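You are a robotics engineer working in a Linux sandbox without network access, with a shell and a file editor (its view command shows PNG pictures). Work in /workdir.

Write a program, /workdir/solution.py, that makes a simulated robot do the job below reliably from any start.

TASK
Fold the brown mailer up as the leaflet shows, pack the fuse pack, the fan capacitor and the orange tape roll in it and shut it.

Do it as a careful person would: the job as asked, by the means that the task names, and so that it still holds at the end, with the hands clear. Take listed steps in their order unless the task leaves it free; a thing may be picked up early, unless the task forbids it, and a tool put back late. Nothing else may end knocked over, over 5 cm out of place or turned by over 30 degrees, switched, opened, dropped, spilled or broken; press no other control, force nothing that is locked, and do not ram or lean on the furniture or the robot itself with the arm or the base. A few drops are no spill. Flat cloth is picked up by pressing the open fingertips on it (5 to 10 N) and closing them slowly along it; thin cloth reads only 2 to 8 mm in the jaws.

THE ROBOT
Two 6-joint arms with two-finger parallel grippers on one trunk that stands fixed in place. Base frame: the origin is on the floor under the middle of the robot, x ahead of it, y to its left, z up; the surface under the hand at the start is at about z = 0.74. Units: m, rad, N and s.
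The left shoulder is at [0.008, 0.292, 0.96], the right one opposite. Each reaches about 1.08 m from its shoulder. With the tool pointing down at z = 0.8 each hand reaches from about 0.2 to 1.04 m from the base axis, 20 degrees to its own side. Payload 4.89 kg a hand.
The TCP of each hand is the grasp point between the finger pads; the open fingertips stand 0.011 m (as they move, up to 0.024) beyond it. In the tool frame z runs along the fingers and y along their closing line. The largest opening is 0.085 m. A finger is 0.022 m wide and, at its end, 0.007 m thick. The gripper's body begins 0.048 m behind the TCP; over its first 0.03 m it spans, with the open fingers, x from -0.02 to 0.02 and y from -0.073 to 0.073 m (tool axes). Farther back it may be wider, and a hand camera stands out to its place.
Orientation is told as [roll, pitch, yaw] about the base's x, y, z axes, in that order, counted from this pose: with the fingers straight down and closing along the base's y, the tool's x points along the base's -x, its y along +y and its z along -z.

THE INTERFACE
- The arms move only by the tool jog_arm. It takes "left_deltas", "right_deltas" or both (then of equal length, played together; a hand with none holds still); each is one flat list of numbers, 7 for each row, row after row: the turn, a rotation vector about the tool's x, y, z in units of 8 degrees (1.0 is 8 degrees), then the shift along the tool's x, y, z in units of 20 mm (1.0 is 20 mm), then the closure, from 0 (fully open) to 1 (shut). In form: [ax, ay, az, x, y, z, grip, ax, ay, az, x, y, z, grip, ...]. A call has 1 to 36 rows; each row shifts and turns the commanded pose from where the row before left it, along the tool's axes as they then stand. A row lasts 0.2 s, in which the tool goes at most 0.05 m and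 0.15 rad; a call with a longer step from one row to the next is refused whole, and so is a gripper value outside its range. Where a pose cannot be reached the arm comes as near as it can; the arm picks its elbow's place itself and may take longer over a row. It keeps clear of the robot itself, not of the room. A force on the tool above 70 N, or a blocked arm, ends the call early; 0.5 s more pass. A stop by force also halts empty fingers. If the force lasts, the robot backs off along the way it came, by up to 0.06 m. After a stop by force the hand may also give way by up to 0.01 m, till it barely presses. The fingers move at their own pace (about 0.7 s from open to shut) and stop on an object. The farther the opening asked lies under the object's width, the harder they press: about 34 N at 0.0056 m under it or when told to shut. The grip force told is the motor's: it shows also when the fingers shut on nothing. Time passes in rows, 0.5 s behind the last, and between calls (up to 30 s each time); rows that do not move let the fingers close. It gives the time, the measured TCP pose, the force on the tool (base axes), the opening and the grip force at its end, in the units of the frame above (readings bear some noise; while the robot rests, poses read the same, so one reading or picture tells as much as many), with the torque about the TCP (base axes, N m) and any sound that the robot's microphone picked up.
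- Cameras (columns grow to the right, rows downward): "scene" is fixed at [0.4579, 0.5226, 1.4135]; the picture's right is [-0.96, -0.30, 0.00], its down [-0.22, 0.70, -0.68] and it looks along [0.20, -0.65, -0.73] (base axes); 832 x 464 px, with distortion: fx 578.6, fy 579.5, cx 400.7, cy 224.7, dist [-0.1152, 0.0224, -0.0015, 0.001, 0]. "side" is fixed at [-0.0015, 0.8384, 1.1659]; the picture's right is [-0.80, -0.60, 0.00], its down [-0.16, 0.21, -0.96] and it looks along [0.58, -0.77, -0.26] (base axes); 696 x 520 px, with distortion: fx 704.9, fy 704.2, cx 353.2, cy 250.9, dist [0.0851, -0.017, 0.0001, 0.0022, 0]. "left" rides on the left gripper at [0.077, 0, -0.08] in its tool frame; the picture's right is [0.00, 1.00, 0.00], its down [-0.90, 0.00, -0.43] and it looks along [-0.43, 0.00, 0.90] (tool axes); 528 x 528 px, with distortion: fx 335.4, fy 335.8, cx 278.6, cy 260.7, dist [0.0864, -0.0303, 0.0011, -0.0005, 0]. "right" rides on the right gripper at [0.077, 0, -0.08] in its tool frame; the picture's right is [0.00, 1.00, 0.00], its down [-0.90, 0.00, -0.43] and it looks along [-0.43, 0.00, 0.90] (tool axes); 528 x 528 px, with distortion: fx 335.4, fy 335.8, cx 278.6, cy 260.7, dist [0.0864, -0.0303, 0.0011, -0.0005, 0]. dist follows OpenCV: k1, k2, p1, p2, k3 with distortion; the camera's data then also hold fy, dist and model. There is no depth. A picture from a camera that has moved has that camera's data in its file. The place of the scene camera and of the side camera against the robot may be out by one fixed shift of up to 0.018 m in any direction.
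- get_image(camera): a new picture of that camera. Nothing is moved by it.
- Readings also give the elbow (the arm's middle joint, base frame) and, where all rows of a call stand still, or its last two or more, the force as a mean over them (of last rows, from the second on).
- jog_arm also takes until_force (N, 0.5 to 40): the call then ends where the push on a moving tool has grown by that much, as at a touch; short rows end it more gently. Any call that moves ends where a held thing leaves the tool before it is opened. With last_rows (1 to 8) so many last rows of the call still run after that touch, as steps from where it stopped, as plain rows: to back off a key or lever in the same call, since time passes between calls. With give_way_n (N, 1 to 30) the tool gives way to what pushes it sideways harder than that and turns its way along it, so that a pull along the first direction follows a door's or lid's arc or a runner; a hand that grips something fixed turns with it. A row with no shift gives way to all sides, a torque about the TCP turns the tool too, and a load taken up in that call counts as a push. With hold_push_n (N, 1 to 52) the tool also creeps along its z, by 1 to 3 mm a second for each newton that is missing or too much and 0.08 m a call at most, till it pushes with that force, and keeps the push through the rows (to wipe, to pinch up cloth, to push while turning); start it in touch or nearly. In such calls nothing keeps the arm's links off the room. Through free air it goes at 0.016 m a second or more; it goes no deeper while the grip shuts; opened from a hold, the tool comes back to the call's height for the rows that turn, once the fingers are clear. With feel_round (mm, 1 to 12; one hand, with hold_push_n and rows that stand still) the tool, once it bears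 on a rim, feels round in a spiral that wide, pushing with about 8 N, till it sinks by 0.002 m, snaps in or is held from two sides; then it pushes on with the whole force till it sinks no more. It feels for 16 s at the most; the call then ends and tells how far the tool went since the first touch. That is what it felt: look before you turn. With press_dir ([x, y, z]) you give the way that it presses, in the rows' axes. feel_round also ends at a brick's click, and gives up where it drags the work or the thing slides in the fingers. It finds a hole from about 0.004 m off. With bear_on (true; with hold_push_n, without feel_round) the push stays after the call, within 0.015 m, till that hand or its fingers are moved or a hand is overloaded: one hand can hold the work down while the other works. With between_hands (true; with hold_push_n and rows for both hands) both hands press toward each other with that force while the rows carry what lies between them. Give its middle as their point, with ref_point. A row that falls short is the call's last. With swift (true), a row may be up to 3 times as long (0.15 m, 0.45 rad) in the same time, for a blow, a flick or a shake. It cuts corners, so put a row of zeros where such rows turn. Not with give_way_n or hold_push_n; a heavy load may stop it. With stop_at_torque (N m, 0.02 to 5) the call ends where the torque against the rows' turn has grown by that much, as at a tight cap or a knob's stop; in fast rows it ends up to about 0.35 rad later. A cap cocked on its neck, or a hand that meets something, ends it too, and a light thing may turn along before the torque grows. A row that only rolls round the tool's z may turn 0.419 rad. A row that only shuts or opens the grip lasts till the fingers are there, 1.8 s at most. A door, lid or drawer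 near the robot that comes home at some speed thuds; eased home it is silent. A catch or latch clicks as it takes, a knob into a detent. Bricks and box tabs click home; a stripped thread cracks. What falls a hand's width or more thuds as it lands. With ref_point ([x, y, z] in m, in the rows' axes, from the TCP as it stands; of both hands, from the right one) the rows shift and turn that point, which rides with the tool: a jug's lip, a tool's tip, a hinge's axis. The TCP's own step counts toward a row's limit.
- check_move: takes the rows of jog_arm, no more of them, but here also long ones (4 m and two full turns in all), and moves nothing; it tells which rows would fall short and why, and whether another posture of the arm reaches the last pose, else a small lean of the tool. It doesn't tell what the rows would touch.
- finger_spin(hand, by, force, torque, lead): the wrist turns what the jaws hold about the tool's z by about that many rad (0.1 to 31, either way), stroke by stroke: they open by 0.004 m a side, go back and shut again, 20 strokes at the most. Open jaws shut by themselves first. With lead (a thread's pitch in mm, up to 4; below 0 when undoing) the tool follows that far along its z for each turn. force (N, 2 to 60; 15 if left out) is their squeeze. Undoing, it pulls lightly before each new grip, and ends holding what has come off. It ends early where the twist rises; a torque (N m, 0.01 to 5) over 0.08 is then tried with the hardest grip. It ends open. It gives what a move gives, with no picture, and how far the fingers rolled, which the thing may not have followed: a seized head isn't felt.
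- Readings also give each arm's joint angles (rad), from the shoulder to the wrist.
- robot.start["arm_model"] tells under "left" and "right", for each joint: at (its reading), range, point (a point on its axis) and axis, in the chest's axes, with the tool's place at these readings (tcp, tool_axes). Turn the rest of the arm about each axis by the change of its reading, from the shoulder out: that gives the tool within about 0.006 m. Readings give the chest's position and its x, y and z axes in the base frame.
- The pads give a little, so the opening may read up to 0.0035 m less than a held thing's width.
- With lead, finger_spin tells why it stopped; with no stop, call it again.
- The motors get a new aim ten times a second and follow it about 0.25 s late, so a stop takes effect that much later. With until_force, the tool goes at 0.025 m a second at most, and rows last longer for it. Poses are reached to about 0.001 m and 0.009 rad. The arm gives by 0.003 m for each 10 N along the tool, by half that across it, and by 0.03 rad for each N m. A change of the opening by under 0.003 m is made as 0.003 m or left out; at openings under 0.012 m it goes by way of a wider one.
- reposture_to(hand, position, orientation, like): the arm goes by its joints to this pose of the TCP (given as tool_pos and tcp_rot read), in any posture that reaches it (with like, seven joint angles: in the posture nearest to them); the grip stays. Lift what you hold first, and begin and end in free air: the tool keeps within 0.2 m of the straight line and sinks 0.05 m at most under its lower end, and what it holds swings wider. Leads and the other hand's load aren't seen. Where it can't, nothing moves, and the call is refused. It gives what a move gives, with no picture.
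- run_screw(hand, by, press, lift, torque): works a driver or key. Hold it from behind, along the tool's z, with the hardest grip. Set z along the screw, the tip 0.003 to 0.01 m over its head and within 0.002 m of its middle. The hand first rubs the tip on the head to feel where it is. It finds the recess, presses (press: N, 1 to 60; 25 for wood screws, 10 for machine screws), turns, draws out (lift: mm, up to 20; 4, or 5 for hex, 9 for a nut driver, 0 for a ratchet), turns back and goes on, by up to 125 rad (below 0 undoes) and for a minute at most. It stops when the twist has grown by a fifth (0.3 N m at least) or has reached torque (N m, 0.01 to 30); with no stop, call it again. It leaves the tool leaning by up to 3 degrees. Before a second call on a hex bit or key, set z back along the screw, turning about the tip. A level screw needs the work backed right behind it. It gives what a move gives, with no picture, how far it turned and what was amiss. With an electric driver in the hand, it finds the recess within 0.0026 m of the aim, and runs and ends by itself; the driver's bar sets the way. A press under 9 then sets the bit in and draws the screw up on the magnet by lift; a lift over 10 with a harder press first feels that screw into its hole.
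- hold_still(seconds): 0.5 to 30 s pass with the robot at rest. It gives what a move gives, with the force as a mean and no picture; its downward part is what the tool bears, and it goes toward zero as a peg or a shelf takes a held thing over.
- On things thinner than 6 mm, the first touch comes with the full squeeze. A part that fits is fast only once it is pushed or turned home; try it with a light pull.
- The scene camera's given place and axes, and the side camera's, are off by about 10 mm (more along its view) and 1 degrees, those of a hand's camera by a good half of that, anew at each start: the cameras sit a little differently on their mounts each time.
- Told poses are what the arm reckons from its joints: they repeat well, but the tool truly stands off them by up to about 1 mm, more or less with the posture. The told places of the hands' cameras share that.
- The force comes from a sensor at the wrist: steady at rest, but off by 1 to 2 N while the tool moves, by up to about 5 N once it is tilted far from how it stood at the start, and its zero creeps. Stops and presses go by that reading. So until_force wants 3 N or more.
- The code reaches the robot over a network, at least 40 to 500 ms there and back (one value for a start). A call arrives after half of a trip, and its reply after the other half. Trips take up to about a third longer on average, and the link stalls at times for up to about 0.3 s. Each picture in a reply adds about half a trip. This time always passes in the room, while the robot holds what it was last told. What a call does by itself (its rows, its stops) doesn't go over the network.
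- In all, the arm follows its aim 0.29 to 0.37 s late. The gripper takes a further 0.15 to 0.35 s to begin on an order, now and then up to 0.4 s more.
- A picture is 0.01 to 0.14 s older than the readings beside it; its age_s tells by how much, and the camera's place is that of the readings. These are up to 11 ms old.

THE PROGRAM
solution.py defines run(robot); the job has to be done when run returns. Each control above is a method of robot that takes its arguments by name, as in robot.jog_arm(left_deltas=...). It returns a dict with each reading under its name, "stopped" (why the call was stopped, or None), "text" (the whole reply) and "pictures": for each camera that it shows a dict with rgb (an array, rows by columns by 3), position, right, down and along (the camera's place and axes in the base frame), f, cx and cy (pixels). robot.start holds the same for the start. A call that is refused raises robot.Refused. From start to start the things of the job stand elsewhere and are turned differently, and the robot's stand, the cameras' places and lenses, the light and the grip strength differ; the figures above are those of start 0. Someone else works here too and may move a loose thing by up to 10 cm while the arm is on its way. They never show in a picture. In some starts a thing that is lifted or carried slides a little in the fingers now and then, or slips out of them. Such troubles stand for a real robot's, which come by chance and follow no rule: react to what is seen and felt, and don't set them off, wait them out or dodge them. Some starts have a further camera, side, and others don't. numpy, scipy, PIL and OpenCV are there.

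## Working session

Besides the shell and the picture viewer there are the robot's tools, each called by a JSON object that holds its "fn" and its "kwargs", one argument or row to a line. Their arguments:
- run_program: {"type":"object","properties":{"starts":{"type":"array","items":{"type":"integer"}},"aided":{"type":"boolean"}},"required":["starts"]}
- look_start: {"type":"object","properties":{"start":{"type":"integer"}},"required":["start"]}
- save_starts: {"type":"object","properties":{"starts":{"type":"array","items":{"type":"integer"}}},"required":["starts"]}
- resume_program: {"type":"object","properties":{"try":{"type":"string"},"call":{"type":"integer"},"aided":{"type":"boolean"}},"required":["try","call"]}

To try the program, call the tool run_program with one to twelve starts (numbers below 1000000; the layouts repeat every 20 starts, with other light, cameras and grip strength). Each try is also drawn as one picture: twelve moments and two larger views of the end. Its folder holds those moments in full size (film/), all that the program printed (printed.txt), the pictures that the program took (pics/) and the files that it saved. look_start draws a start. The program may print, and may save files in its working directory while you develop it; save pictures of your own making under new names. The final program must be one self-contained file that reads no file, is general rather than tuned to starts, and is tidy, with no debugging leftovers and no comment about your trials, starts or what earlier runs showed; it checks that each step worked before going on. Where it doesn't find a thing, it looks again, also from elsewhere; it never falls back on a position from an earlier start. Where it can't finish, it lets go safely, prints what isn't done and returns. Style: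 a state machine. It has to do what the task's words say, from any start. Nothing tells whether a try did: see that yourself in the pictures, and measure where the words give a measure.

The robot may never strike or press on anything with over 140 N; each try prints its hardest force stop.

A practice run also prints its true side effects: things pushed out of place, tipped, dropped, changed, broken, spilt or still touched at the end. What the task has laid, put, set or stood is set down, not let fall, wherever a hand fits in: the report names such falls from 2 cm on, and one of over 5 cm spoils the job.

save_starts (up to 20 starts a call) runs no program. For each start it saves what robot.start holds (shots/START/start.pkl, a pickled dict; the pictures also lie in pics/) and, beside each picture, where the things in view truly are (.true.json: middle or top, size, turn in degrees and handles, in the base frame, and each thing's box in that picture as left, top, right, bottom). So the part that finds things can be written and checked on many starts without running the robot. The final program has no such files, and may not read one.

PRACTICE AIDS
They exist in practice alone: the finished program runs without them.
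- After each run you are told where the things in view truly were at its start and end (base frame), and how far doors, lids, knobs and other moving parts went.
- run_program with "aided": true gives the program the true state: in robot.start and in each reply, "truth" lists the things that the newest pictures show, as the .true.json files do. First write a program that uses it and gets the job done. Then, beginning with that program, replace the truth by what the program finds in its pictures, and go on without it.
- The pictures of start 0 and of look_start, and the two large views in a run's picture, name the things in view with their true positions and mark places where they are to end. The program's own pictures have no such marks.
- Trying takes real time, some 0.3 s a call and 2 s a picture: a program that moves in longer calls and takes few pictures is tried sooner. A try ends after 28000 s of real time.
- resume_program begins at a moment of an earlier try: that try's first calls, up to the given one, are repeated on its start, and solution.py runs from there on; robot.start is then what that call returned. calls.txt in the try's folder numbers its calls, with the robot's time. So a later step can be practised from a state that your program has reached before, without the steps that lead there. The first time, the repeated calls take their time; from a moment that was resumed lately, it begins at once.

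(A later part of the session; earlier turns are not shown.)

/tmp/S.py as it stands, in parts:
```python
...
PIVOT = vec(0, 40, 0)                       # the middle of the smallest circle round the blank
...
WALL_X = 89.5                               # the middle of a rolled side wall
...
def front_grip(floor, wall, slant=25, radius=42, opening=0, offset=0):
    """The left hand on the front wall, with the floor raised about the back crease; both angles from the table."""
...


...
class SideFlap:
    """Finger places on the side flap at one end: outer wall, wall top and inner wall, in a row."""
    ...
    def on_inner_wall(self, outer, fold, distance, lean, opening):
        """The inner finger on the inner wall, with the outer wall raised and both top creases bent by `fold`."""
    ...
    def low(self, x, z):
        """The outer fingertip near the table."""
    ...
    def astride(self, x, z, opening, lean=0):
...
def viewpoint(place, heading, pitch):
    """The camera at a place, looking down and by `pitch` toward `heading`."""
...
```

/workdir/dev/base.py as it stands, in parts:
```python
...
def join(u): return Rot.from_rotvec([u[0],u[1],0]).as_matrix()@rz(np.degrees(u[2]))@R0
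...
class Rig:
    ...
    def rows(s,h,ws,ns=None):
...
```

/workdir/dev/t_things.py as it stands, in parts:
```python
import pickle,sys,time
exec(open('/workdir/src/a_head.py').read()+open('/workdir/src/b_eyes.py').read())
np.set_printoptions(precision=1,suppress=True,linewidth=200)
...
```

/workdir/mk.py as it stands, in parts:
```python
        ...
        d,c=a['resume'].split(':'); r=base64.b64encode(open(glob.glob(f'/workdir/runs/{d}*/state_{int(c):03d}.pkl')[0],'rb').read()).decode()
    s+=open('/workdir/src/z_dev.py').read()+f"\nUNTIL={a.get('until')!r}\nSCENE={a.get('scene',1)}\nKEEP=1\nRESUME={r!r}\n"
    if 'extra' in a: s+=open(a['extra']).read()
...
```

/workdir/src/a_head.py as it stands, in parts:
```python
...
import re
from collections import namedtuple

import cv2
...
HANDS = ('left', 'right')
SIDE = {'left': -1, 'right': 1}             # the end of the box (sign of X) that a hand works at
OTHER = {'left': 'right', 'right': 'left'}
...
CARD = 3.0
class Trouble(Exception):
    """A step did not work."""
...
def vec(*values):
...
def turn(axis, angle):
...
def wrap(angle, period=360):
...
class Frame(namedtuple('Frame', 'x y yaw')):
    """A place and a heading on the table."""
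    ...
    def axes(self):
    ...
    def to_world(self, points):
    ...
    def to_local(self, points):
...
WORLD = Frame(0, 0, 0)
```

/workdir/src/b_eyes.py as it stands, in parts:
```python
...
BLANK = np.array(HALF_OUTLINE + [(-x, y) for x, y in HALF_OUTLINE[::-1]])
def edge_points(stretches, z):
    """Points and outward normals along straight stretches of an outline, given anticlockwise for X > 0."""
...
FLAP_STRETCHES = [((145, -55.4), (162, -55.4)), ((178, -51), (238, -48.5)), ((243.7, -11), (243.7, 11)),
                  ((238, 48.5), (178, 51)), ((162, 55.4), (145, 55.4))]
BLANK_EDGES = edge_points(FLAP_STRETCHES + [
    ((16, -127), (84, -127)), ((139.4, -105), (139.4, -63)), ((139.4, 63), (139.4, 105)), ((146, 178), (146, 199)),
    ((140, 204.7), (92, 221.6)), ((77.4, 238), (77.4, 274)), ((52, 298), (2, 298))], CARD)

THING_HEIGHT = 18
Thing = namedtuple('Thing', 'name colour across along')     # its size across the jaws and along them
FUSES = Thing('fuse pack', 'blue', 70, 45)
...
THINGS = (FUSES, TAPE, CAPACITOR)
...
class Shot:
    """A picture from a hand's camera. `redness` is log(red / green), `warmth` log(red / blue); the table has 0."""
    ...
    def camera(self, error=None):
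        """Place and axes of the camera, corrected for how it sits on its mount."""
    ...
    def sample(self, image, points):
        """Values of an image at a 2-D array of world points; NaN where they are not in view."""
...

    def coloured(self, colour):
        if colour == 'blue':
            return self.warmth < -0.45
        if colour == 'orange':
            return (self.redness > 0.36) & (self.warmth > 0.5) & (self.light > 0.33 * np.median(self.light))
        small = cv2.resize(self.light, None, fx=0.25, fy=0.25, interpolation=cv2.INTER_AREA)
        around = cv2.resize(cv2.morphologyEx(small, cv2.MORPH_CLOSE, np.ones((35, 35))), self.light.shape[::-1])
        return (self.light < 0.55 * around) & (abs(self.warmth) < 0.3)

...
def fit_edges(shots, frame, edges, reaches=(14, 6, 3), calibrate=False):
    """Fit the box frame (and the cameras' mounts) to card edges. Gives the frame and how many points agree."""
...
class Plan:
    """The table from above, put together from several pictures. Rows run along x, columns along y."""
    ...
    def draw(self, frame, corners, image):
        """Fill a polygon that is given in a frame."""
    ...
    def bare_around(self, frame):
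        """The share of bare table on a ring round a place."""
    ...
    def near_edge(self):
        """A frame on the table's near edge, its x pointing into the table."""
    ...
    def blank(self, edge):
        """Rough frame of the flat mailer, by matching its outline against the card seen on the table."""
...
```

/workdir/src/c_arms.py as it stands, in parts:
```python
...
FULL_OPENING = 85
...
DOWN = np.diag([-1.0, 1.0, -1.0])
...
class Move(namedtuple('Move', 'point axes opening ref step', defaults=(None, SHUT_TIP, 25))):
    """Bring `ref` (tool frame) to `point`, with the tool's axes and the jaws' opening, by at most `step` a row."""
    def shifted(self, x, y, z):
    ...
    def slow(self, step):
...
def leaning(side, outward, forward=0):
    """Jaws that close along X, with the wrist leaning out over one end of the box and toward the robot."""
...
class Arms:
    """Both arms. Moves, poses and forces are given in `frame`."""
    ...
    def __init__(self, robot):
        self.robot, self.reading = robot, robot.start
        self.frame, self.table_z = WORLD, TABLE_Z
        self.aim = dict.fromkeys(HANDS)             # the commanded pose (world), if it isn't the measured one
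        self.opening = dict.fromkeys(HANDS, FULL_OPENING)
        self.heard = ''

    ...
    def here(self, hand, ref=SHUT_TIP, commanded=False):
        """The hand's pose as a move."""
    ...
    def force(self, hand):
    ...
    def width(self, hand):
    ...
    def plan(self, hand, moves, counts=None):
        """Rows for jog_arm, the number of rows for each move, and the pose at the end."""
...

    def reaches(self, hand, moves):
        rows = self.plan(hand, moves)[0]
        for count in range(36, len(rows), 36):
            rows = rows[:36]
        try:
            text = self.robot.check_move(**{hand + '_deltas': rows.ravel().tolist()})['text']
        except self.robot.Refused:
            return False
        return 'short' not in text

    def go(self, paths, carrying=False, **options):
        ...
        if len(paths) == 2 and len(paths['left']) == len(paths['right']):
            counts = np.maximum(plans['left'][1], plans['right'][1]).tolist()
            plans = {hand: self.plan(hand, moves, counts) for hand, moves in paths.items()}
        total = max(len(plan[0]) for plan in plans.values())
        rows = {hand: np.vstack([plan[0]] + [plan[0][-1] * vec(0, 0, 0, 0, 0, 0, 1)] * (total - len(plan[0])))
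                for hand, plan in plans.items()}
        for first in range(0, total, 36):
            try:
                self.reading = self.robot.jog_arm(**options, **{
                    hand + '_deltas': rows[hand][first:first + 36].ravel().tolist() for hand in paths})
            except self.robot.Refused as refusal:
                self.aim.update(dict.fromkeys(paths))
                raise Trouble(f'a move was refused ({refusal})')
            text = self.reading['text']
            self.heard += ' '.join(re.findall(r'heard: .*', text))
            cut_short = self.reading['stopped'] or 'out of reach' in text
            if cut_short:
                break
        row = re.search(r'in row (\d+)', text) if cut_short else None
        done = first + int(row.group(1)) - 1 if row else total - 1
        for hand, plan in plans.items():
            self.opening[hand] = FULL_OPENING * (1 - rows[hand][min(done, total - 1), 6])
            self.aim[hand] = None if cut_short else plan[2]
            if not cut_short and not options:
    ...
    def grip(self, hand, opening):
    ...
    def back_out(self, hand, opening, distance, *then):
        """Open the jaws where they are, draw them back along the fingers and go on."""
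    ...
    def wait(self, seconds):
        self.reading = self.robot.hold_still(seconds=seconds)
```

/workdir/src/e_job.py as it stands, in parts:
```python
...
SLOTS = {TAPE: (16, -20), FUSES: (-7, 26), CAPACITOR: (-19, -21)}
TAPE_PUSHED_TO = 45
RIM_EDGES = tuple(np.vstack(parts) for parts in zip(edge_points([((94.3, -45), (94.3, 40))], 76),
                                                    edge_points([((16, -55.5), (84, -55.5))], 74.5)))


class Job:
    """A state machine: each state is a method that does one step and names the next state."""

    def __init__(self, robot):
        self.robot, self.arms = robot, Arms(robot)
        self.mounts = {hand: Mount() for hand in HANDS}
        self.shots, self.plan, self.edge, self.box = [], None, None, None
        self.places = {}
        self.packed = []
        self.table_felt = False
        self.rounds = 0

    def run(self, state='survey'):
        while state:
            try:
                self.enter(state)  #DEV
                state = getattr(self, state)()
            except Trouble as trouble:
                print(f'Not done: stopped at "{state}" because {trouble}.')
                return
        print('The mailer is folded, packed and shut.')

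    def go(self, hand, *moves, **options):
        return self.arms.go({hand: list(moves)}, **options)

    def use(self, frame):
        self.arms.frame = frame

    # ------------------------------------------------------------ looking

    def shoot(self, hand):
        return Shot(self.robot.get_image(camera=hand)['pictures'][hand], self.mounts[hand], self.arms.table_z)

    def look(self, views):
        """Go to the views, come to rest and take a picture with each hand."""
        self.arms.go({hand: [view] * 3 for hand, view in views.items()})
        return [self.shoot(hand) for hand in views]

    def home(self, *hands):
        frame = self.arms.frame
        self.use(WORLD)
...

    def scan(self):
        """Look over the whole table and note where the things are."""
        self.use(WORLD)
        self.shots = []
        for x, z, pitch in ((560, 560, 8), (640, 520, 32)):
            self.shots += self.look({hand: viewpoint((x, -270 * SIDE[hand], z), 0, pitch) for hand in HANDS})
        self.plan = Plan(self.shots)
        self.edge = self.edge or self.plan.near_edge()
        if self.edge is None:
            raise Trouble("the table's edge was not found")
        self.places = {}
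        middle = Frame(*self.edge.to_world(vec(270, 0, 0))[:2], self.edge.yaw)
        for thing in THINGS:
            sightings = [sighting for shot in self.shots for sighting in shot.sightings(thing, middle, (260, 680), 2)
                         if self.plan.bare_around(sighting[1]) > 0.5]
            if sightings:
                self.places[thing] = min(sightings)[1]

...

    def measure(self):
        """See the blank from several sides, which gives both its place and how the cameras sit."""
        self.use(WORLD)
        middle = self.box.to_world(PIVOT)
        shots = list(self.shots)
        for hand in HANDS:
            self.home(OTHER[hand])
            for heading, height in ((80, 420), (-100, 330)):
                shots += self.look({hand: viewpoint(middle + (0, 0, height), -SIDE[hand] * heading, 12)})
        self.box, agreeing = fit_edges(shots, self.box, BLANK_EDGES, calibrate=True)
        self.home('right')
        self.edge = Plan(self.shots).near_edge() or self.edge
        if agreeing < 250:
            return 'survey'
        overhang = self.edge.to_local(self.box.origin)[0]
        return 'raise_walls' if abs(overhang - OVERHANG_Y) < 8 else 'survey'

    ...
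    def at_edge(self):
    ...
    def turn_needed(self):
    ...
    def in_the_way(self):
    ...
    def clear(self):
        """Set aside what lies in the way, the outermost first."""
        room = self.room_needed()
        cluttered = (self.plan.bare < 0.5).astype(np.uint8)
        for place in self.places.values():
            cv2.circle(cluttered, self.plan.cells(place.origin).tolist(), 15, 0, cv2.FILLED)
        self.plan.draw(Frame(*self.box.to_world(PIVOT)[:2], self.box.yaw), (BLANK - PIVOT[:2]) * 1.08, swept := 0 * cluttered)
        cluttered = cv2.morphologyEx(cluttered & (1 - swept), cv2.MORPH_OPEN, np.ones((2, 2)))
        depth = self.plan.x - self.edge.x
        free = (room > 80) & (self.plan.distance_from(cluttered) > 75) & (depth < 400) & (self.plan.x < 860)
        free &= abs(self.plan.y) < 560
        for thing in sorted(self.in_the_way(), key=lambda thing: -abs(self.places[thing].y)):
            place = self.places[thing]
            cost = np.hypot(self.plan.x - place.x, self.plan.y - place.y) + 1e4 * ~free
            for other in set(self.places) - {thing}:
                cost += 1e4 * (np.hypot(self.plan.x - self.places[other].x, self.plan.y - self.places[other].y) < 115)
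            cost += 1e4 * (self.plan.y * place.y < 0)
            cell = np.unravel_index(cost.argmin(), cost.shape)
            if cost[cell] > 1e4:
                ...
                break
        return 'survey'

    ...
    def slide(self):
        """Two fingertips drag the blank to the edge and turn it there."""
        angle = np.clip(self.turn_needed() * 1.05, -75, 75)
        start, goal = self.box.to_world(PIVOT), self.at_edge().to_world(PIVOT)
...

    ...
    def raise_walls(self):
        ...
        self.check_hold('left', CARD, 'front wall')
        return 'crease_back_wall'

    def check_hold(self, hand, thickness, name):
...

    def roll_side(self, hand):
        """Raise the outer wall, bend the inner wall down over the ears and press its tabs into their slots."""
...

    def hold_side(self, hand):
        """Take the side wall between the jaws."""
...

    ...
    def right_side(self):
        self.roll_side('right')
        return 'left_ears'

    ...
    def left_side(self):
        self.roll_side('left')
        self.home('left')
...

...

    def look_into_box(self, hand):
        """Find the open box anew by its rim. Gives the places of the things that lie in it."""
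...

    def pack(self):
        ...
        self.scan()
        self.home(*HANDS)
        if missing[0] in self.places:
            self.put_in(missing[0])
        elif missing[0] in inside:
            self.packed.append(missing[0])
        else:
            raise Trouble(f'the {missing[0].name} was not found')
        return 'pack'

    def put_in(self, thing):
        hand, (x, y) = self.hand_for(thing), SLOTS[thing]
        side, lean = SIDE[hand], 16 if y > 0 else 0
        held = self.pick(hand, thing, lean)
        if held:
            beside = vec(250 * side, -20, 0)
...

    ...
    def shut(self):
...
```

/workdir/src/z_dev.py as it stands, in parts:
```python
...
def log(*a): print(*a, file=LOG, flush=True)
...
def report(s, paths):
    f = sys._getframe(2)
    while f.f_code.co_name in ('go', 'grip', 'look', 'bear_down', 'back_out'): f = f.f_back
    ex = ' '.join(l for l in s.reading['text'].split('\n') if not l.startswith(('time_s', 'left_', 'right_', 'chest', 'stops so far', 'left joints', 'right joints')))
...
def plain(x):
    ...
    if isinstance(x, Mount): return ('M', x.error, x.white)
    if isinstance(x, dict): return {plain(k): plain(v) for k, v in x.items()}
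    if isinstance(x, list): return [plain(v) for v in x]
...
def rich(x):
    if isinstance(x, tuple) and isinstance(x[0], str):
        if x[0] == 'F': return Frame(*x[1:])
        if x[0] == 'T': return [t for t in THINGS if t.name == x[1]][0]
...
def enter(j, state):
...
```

```bash
cd /workdir; grep -h -o "'felt': (np.float64([-0-9.]*" runs/04*/log.txt | sort | uniq -c; python3 - <<'E'
import re
def sub(s,a,b):
    assert s.count(a)==1,(s.count(a),a); return s.replace(a,b)
def between(s,a,b,new):
    i=s.index(a); j=s.index(b,i); return s[:i]+new+s[j:]
# ---- arms
p='src/c_arms.py'; s=open(p).read()
s=between(s,"    def reaches(","    def go(",'''    def call(self, control, **arguments):
        """Use a control of the robot and listen."""
        try:
            reply = getattr(self.robot, control)(**arguments)
        except self.robot.Refused as refusal:
            self.aim = dict.fromkeys(HANDS)
            raise Trouble(f'a call was refused ({refusal})')
        self.clicks += ' '.join(re.findall(r'heard: .*', reply['text'])).count('click')
        return reply

''')
s=between(s,"            try:\n                self.reading = self.robot.jog_arm","            cut_short =",'''            self.reading = self.call('jog_arm', **options, **{
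                hand + '_deltas': rows[hand][first:first + 36].ravel().tolist() for hand in paths})
            text = self.reading['text']
''')
s=sub(s,"self.heard = ''","self.clicks = 0")
s=sub(s,"self.robot.hold_still(seconds=seconds)","self.call('hold_still', seconds=seconds)")
open(p,'w').write(s)
# ---- eyes
p='src/b_eyes.py'; s=open(p).read()
s=sub(s,"BLANK_EDGES = edge_points(","FLAP_EDGES = edge_points(FLAP_STRETCHES, CARD)\nBLANK_EDGES = edge_points(")
s=sub(s,"\nTHING_HEIGHT = 18","""RIM_EDGES = tuple(np.vstack(parts) for parts in zip(edge_points([((94.3, -45), (94.3, 40))], 76),
                                                    edge_points([((16, -55.5), (84, -55.5))], 74.5)))
SHUT_BOX = np.array([(x, y, z) for x in (-95, 95) for y in (-56, 57) for z in (0, 77)])

THING_HEIGHT = 18""")
s=sub(s,"    def coloured(self",'''    def shut_box(self, box, edge):
        """How much of the shut box's silhouette shows card, and the area of card that sticks out of it."""
        x, y = np.meshgrid(np.arange(-300, 300.0), np.arange(-200, 300.0))
        points = box.to_world(np.dstack([x, y, 0 * x]))
        place = box.to_local(self.camera()[0])
        shadow = place + (SHUT_BOX - place) * place[2] / (place[2] - SHUT_BOX[:, 2:])
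        outside = np.ones(x.shape, np.uint8)
        cv2.fillConvexPoly(outside, cv2.convexHull(np.rint(shadow[:, :2] + (300, 200)).astype(np.int32)), 0)
        distance = cv2.distanceTransform(outside, cv2.DIST_L2, 5)
        card = self.sample(self.warmth, points) > 0.24
        band = (distance > 8) & (distance < 40) & (edge.to_local(points)[..., 0] > 8)
        return card[outside == 0].mean(), int((card & band).sum())

    def coloured(self''')
open(p,'w').write(s)
# ---- job
p='src/e_job.py'; s=open(p).read()
s=between(s,"RIM_EDGES = tuple","\n\nclass Job",'''SURVEYS = (((560, 270, 560, 8), (640, 270, 520, 32)),       # camera x, y, z and pitch; each hand on its own side
           ((480, 400, 520, 20), (660, 200, 560, 20)),
           ((520, 180, 480, 24), (700, 420, 500, 16)))
''')
s=between(s,"        self.packed = []\n","    def go(self",'''        self.packed = []
        self.table_felt = False
        self.tries = Counter()

    def run(self, state='survey'):
        try:
            while state:
                self.enter(state)  #DEV
                state = getattr(self, state)()
        except Trouble as trouble:
            log('TROUBLE', trouble)  #DEV
            self.let_go()
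            print(f'Not done: "{state}" and all steps after it, because {trouble}.')
        else:
            print('The mailer is folded, packed and shut.')

    def again(self, limit, complaint):
        """Count one more try, or give up."""
        self.tries[complaint] += 1
        if self.tries[complaint] > limit:
            raise Trouble(complaint)

    def let_go(self):
        self.use(WORLD)
        for hand in HANDS:
            with suppress(Trouble):
                self.arms.back_out(hand, min(FULL_OPENING, self.arms.width(hand) + 20), 70)
            with suppress(Trouble):
                self.go(hand, self.arms.here(hand).shifted(0, 0, max(0, 260 - self.arms.here(hand).point[2])))
                self.home(hand)

''')
s=sub(s,"self.robot, self.arms = robot, Arms(robot)","self.arms = Arms(robot)\n        self.robot = robot  #DEV")
s=sub(s,"        return Shot(self.robot.get_image(camera=hand)['pictures'][hand], self.mounts[hand], self.arms.table_z)",
"        picture = self.arms.call('get_image', camera=hand)['pictures'][hand]\n        return Shot(picture, self.mounts[hand], self.arms.table_z)")
s=between(s,"    def scan(self)","    def measure(",'''    def scan(self, wanted):
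        """Look over the table, from more places if need be, and note where the things are."""
        self.use(WORLD)
        self.shots = []
        for views in SURVEYS:
            for x, y, z, pitch in views:
                self.shots += self.look({hand: viewpoint((x, -y * SIDE[hand], z), 0, pitch) for hand in HANDS})
            self.plan = Plan(self.shots)
            self.edge = self.edge or self.plan.near_edge()
            self.places = self.things_on_table() if self.edge else {}
            if all(thing in self.places for thing in wanted):
                return True
        return False

    def things_on_table(self):
        middle = Frame(*self.edge.to_world(vec(270, 0, 0))[:2], self.edge.yaw)
        places = {}
        for thing in set(THINGS) - set(self.packed):
            sightings = [sighting for shot in self.shots for sighting in shot.sightings(thing, middle, (260, 680), 2)
                         if self.plan.bare_around(sighting[1]) > 0.5]
            if sightings:
                places[thing] = min(sightings)[1]
        return places

    def survey(self):
        self.again(16, 'the blank would not come to lie at the edge')
        if not self.scan(THINGS):
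            self.again(2, 'not all things were found')
            return 'survey'
        rough = self.plan.blank(self.edge)
        self.box, agreeing = fit_edges(self.shots, rough, BLANK_EDGES) if rough else (None, 0)
        if agreeing < 40:
            self.again(2, 'the flat mailer was not found')
            return 'survey'
        if not self.table_felt:
            return 'feel_table'
        if self.in_the_way():
            return 'clear'
        off = self.at_edge().to_local(self.box.origin)
        return 'measure' if abs(off[0]) < 25 and abs(off[1]) < 5 and abs(self.turn_needed()) < 3 else 'slide'

    def feel_table(self):
        """Touch the blank to learn the table's height."""
        self.home('right')
        self.use(self.box)
        above = Move((0, 0, 22), self.box.axes.T @ DOWN, 0)
        self.go('left', above.shifted(0, 0, 40).slow(35))
        if not self.go('left', above, above.shifted(0, 0, -40).slow(2), until_force=5):
            raise Trouble('the table was not felt')
        self.arms.wait(0.5)
        self.arms.table_z += self.arms.here('left').point[2] - CARD
        log('table', self.arms.table_z, self.arms.force('left'))  #DEV
        self.table_felt = True
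        self.go('left', above.shifted(0, 0, 60))
        return 'survey'

''')
s=between(s,"        self.plan.draw(Frame(*self.box.to_world(PIVOT)[:2], self.box.yaw), (BLANK","        depth =",'''        blank = np.zeros_like(cluttered)
        self.plan.draw(Frame(*self.box.to_world(PIVOT)[:2], self.box.yaw), (BLANK - PIVOT[:2]) * 1.08, blank)
        cluttered = cv2.morphologyEx(cluttered & (1 - blank), cv2.MORPH_OPEN, np.ones((2, 2)))
''')
s=sub(s,"""        return 'crease_back_wall'
""","""        return 'check_place'

    def check_place(self):
        \"\"\"See by the side flaps where the box has come to stand, and take the front wall anew if it has slid.\"\"\"
        self.use(WORLD)
        for x in (130, 170, 90):
            shot = self.look({'right': viewpoint(self.box.to_world(vec(x, -10, 380)), self.box.yaw + 90, 12)})
            box, agreeing = fit_edges(shot, self.box, FLAP_EDGES)
            log('flaps', agreeing, self.box.to_local(box.origin).round(1).tolist(), wrap(box.yaw - self.box.yaw))  #DEV
            if agreeing >= 25:
                break
        else:
            raise Trouble('the box was not found')
        self.home('right')
        slid = np.linalg.norm(box.to_world(BOX_CORNERS) - self.box.to_world(BOX_CORNERS), axis=1).max() > 3
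        self.box = box if slid else self.box
        self.use(self.box)
        if slid:
            self.arms.grip('left', 16)
            self.go('left', front_grip(0, 90, opening=16).slow(4))
            self.arms.grip('left', 0)
            self.check_hold('left', CARD, 'front wall')
        return 'crease_back_wall'
""")
s=s.replace("BOX_CORNERS","SHUT_BOX")
s=between(s,"    def roll_side(self","    def hold_side",'''    def raise_side(self, hand):
        """Tilt the box to get a finger under the side flap, and bring the flap up."""
        side, holder, flap = SIDE[hand], OTHER[hand], SideFlap(SIDE[hand])
        level = self.arms.here(holder, commanded=True).slow(6)
        pivot, tilt = vec(-244 if side > 0 else 95, 0, 0), turn('y', -4 * side)
        tilted = level._replace(point=pivot + tilt @ (level.point - pivot) + (0, 0, 3), axes=tilt @ level.axes)
        outside = Move((290 * side, 0, 60), leaning(side, 50), 0)
        self.arms.go({holder: tilted, hand: outside})
        self.go(hand, outside._replace(point=(275 * side, 0, 8)), outside._replace(point=(236 * side, 0, 8)))
        self.go(hand, *(flap.on_inner_wall(0, angle / 2, distance, 50, opening).shifted(0, 0, 26)
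                        for angle, distance, opening in ((0, 60, 0), (15, 60, 0), (30, 60, 10), (45, 58, 20),
                                                         (60, 54, 30), (75, 50, 40), (90, 45, 50), (100, 42, 50))))
        self.go(hand, flap.low(185, 14), flap.low(170, 11), flap.low(154, 11))
        self.go(holder, level)

    def roll_side(self, hand):
        """Stand the outer wall up, bend the inner wall down over the ears and press its tabs into their slots."""
        arms, side, flap = self.arms, SIDE[hand], SideFlap(SIDE[hand])
        arms.clicks = 0
        while True:
            self.go(hand, *map(flap.on_outer_wall, (15, 22, 30, 38, 45, 52, 60, 67, 75, 80, 85, 89)))
            for folds in ((35, 40, 45, 50, 55), (60, 65, 70), (75, 80)):
                self.go(hand, *map(flap.squeeze, folds))
            for place in ((82, 15, 28, 3), (85, 15, 20, 2), (88, 15, 13), (WALL_X, 16, 0)):
                self.go(hand, *[flap.astride(*place)] * 3)
            self.check_hold(hand, 9, 'rolled side wall')
            for depth in range(10, -15, -4):
                if arms.clicks or arms.here(hand).point[2] < 7 or arms.force(hand)[2] > 45:
                    break
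                self.go(hand, *[flap.astride(WALL_X, depth, 0)] * 3)
            arms.back_out(hand, 22, 80)
            top = Move((88 * side, 0, 92), leaning(side, 0), 0)
            self.go(hand, *[top] * 4, top.shifted(0, 0, -14), top.shifted(0, 0, -30).slow(3))
            self.go(hand, top.shifted(0, 0, 8), top.shifted(0, 0, 18))
            if arms.clicks:
                return
            self.again(2, f'the tabs of the {hand} wall did not click home')
            outside = flap.low(185, 14)
            self.go(hand, outside.shifted(0, 0, 100).slow(25), outside, flap.low(154, 11))

''')
s=sub(s,"        self.roll_side('right')","        self.raise_side('right')\n        self.roll_side('right')")
s=sub(s,"        self.roll_side('left')","        self.raise_side('left')\n        self.roll_side('left')")
s=between(s,"    def look_into_box","    def put_in",'''    def look_into_box(self):
        """Find the open box anew by its rim. Gives the things that are seen in it."""
        self.use(WORLD)
        for hand, height in (('right', 400), ('left', 400), ('right', 470)):
            view = viewpoint(self.box.to_world(vec(0, -20, height)), self.box.yaw + 90, 12)
            self.go(hand, view.shifted(0, -150 * SIDE[hand], 0))
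            shot = self.look({hand: view})[0]
            self.home(hand)
            box, agreeing = fit_edges([shot], self.box, RIM_EDGES)
            self.rim = agreeing  #DEV
            if agreeing >= 30:
                self.box = box
                return [thing for thing in THINGS if shot.sightings(thing, box, (84, 52), floor=CARD)]
        raise Trouble('the box was not found')

    def pack(self):
        """A thing counts as packed once it was set down in the box and is seen there, or at least nowhere else."""
        seen = self.look_into_box()
        log('inside', [thing.name for thing in seen])  #DEV
        doubtful = [thing for thing in self.packed if thing not in seen and thing not in self.hidden]
        if doubtful:
            self.packed = [thing for thing in self.packed if thing not in doubtful]
            self.scan(doubtful)
            self.home(*HANDS)
            self.hidden += [thing for thing in doubtful if thing not in self.places]
            self.packed += [thing for thing in doubtful if thing not in self.places]
        thing = next((thing for thing in SLOTS if thing not in self.packed), None)
        if thing is None:
            return 'wings'
        self.again(5, f'the {thing.name} could not be packed')
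        found = self.scan([thing])
        self.home(*HANDS)
        if found:
            self.put_in(thing)
        elif thing in seen:
            self.packed.append(thing)
        return 'pack'

''')
s=sub(s,"        self.packed = []\n","        self.packed, self.hidden = [], []\n")
s=between(s,"        self.home(*HANDS)\n        return None","\n\ndef run",'''        self.home(*HANDS)
        return 'check_lid'

    def check_lid(self):
        """From either side, no card may stick out of the outline of the shut box."""
        self.use(WORLD)
        views = {hand: viewpoint(self.box.to_world(vec(260 * SIDE[hand], -30, 330)), self.box.yaw + 90 + 90 * SIDE[hand], 32)
                 for hand in HANDS}
        results = [shot.shut_box(self.box, self.edge) for shot in self.look(views)]
        log('lid', results)  #DEV
        if all(filled > 0.85 and stray < 300 for filled, stray in results):
            return None
        raise Trouble('the lid is not shut')
''')
s=sub(s,"angle = np.clip(self.turn_needed() * 1.05, -75, 75)","angle = np.clip(self.turn_needed() * 1.05, -75, 75)")
open(p,'w').write(s)
p='src/a_head.py'; s=open(p).read()
s=sub(s,"from collections import namedtuple\n","from collections import Counter, namedtuple\nfrom contextlib import suppress\n")
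open(p,'w').write(s)
p='src/z_dev.py'; s=open(p).read()
s=sub(s,"    if isinstance(x, dict): return {plain(k)","    if isinstance(x, Counter): return ('C', dict(x))\n    if isinstance(x, dict): return {plain(k)")
s=sub(s,"        if x[0] == 'F':","        if x[0] == 'C': return Counter(x[1])\n        if x[0] == 'F':")
s=sub(s,"('go', 'grip', 'look', 'bear_down', 'back_out')","('go', 'grip', 'look', 'bear_down', 'back_out', 'home')")
open(p,'w').write(s)
E
./mk.py
```

```text
1364 lines
```

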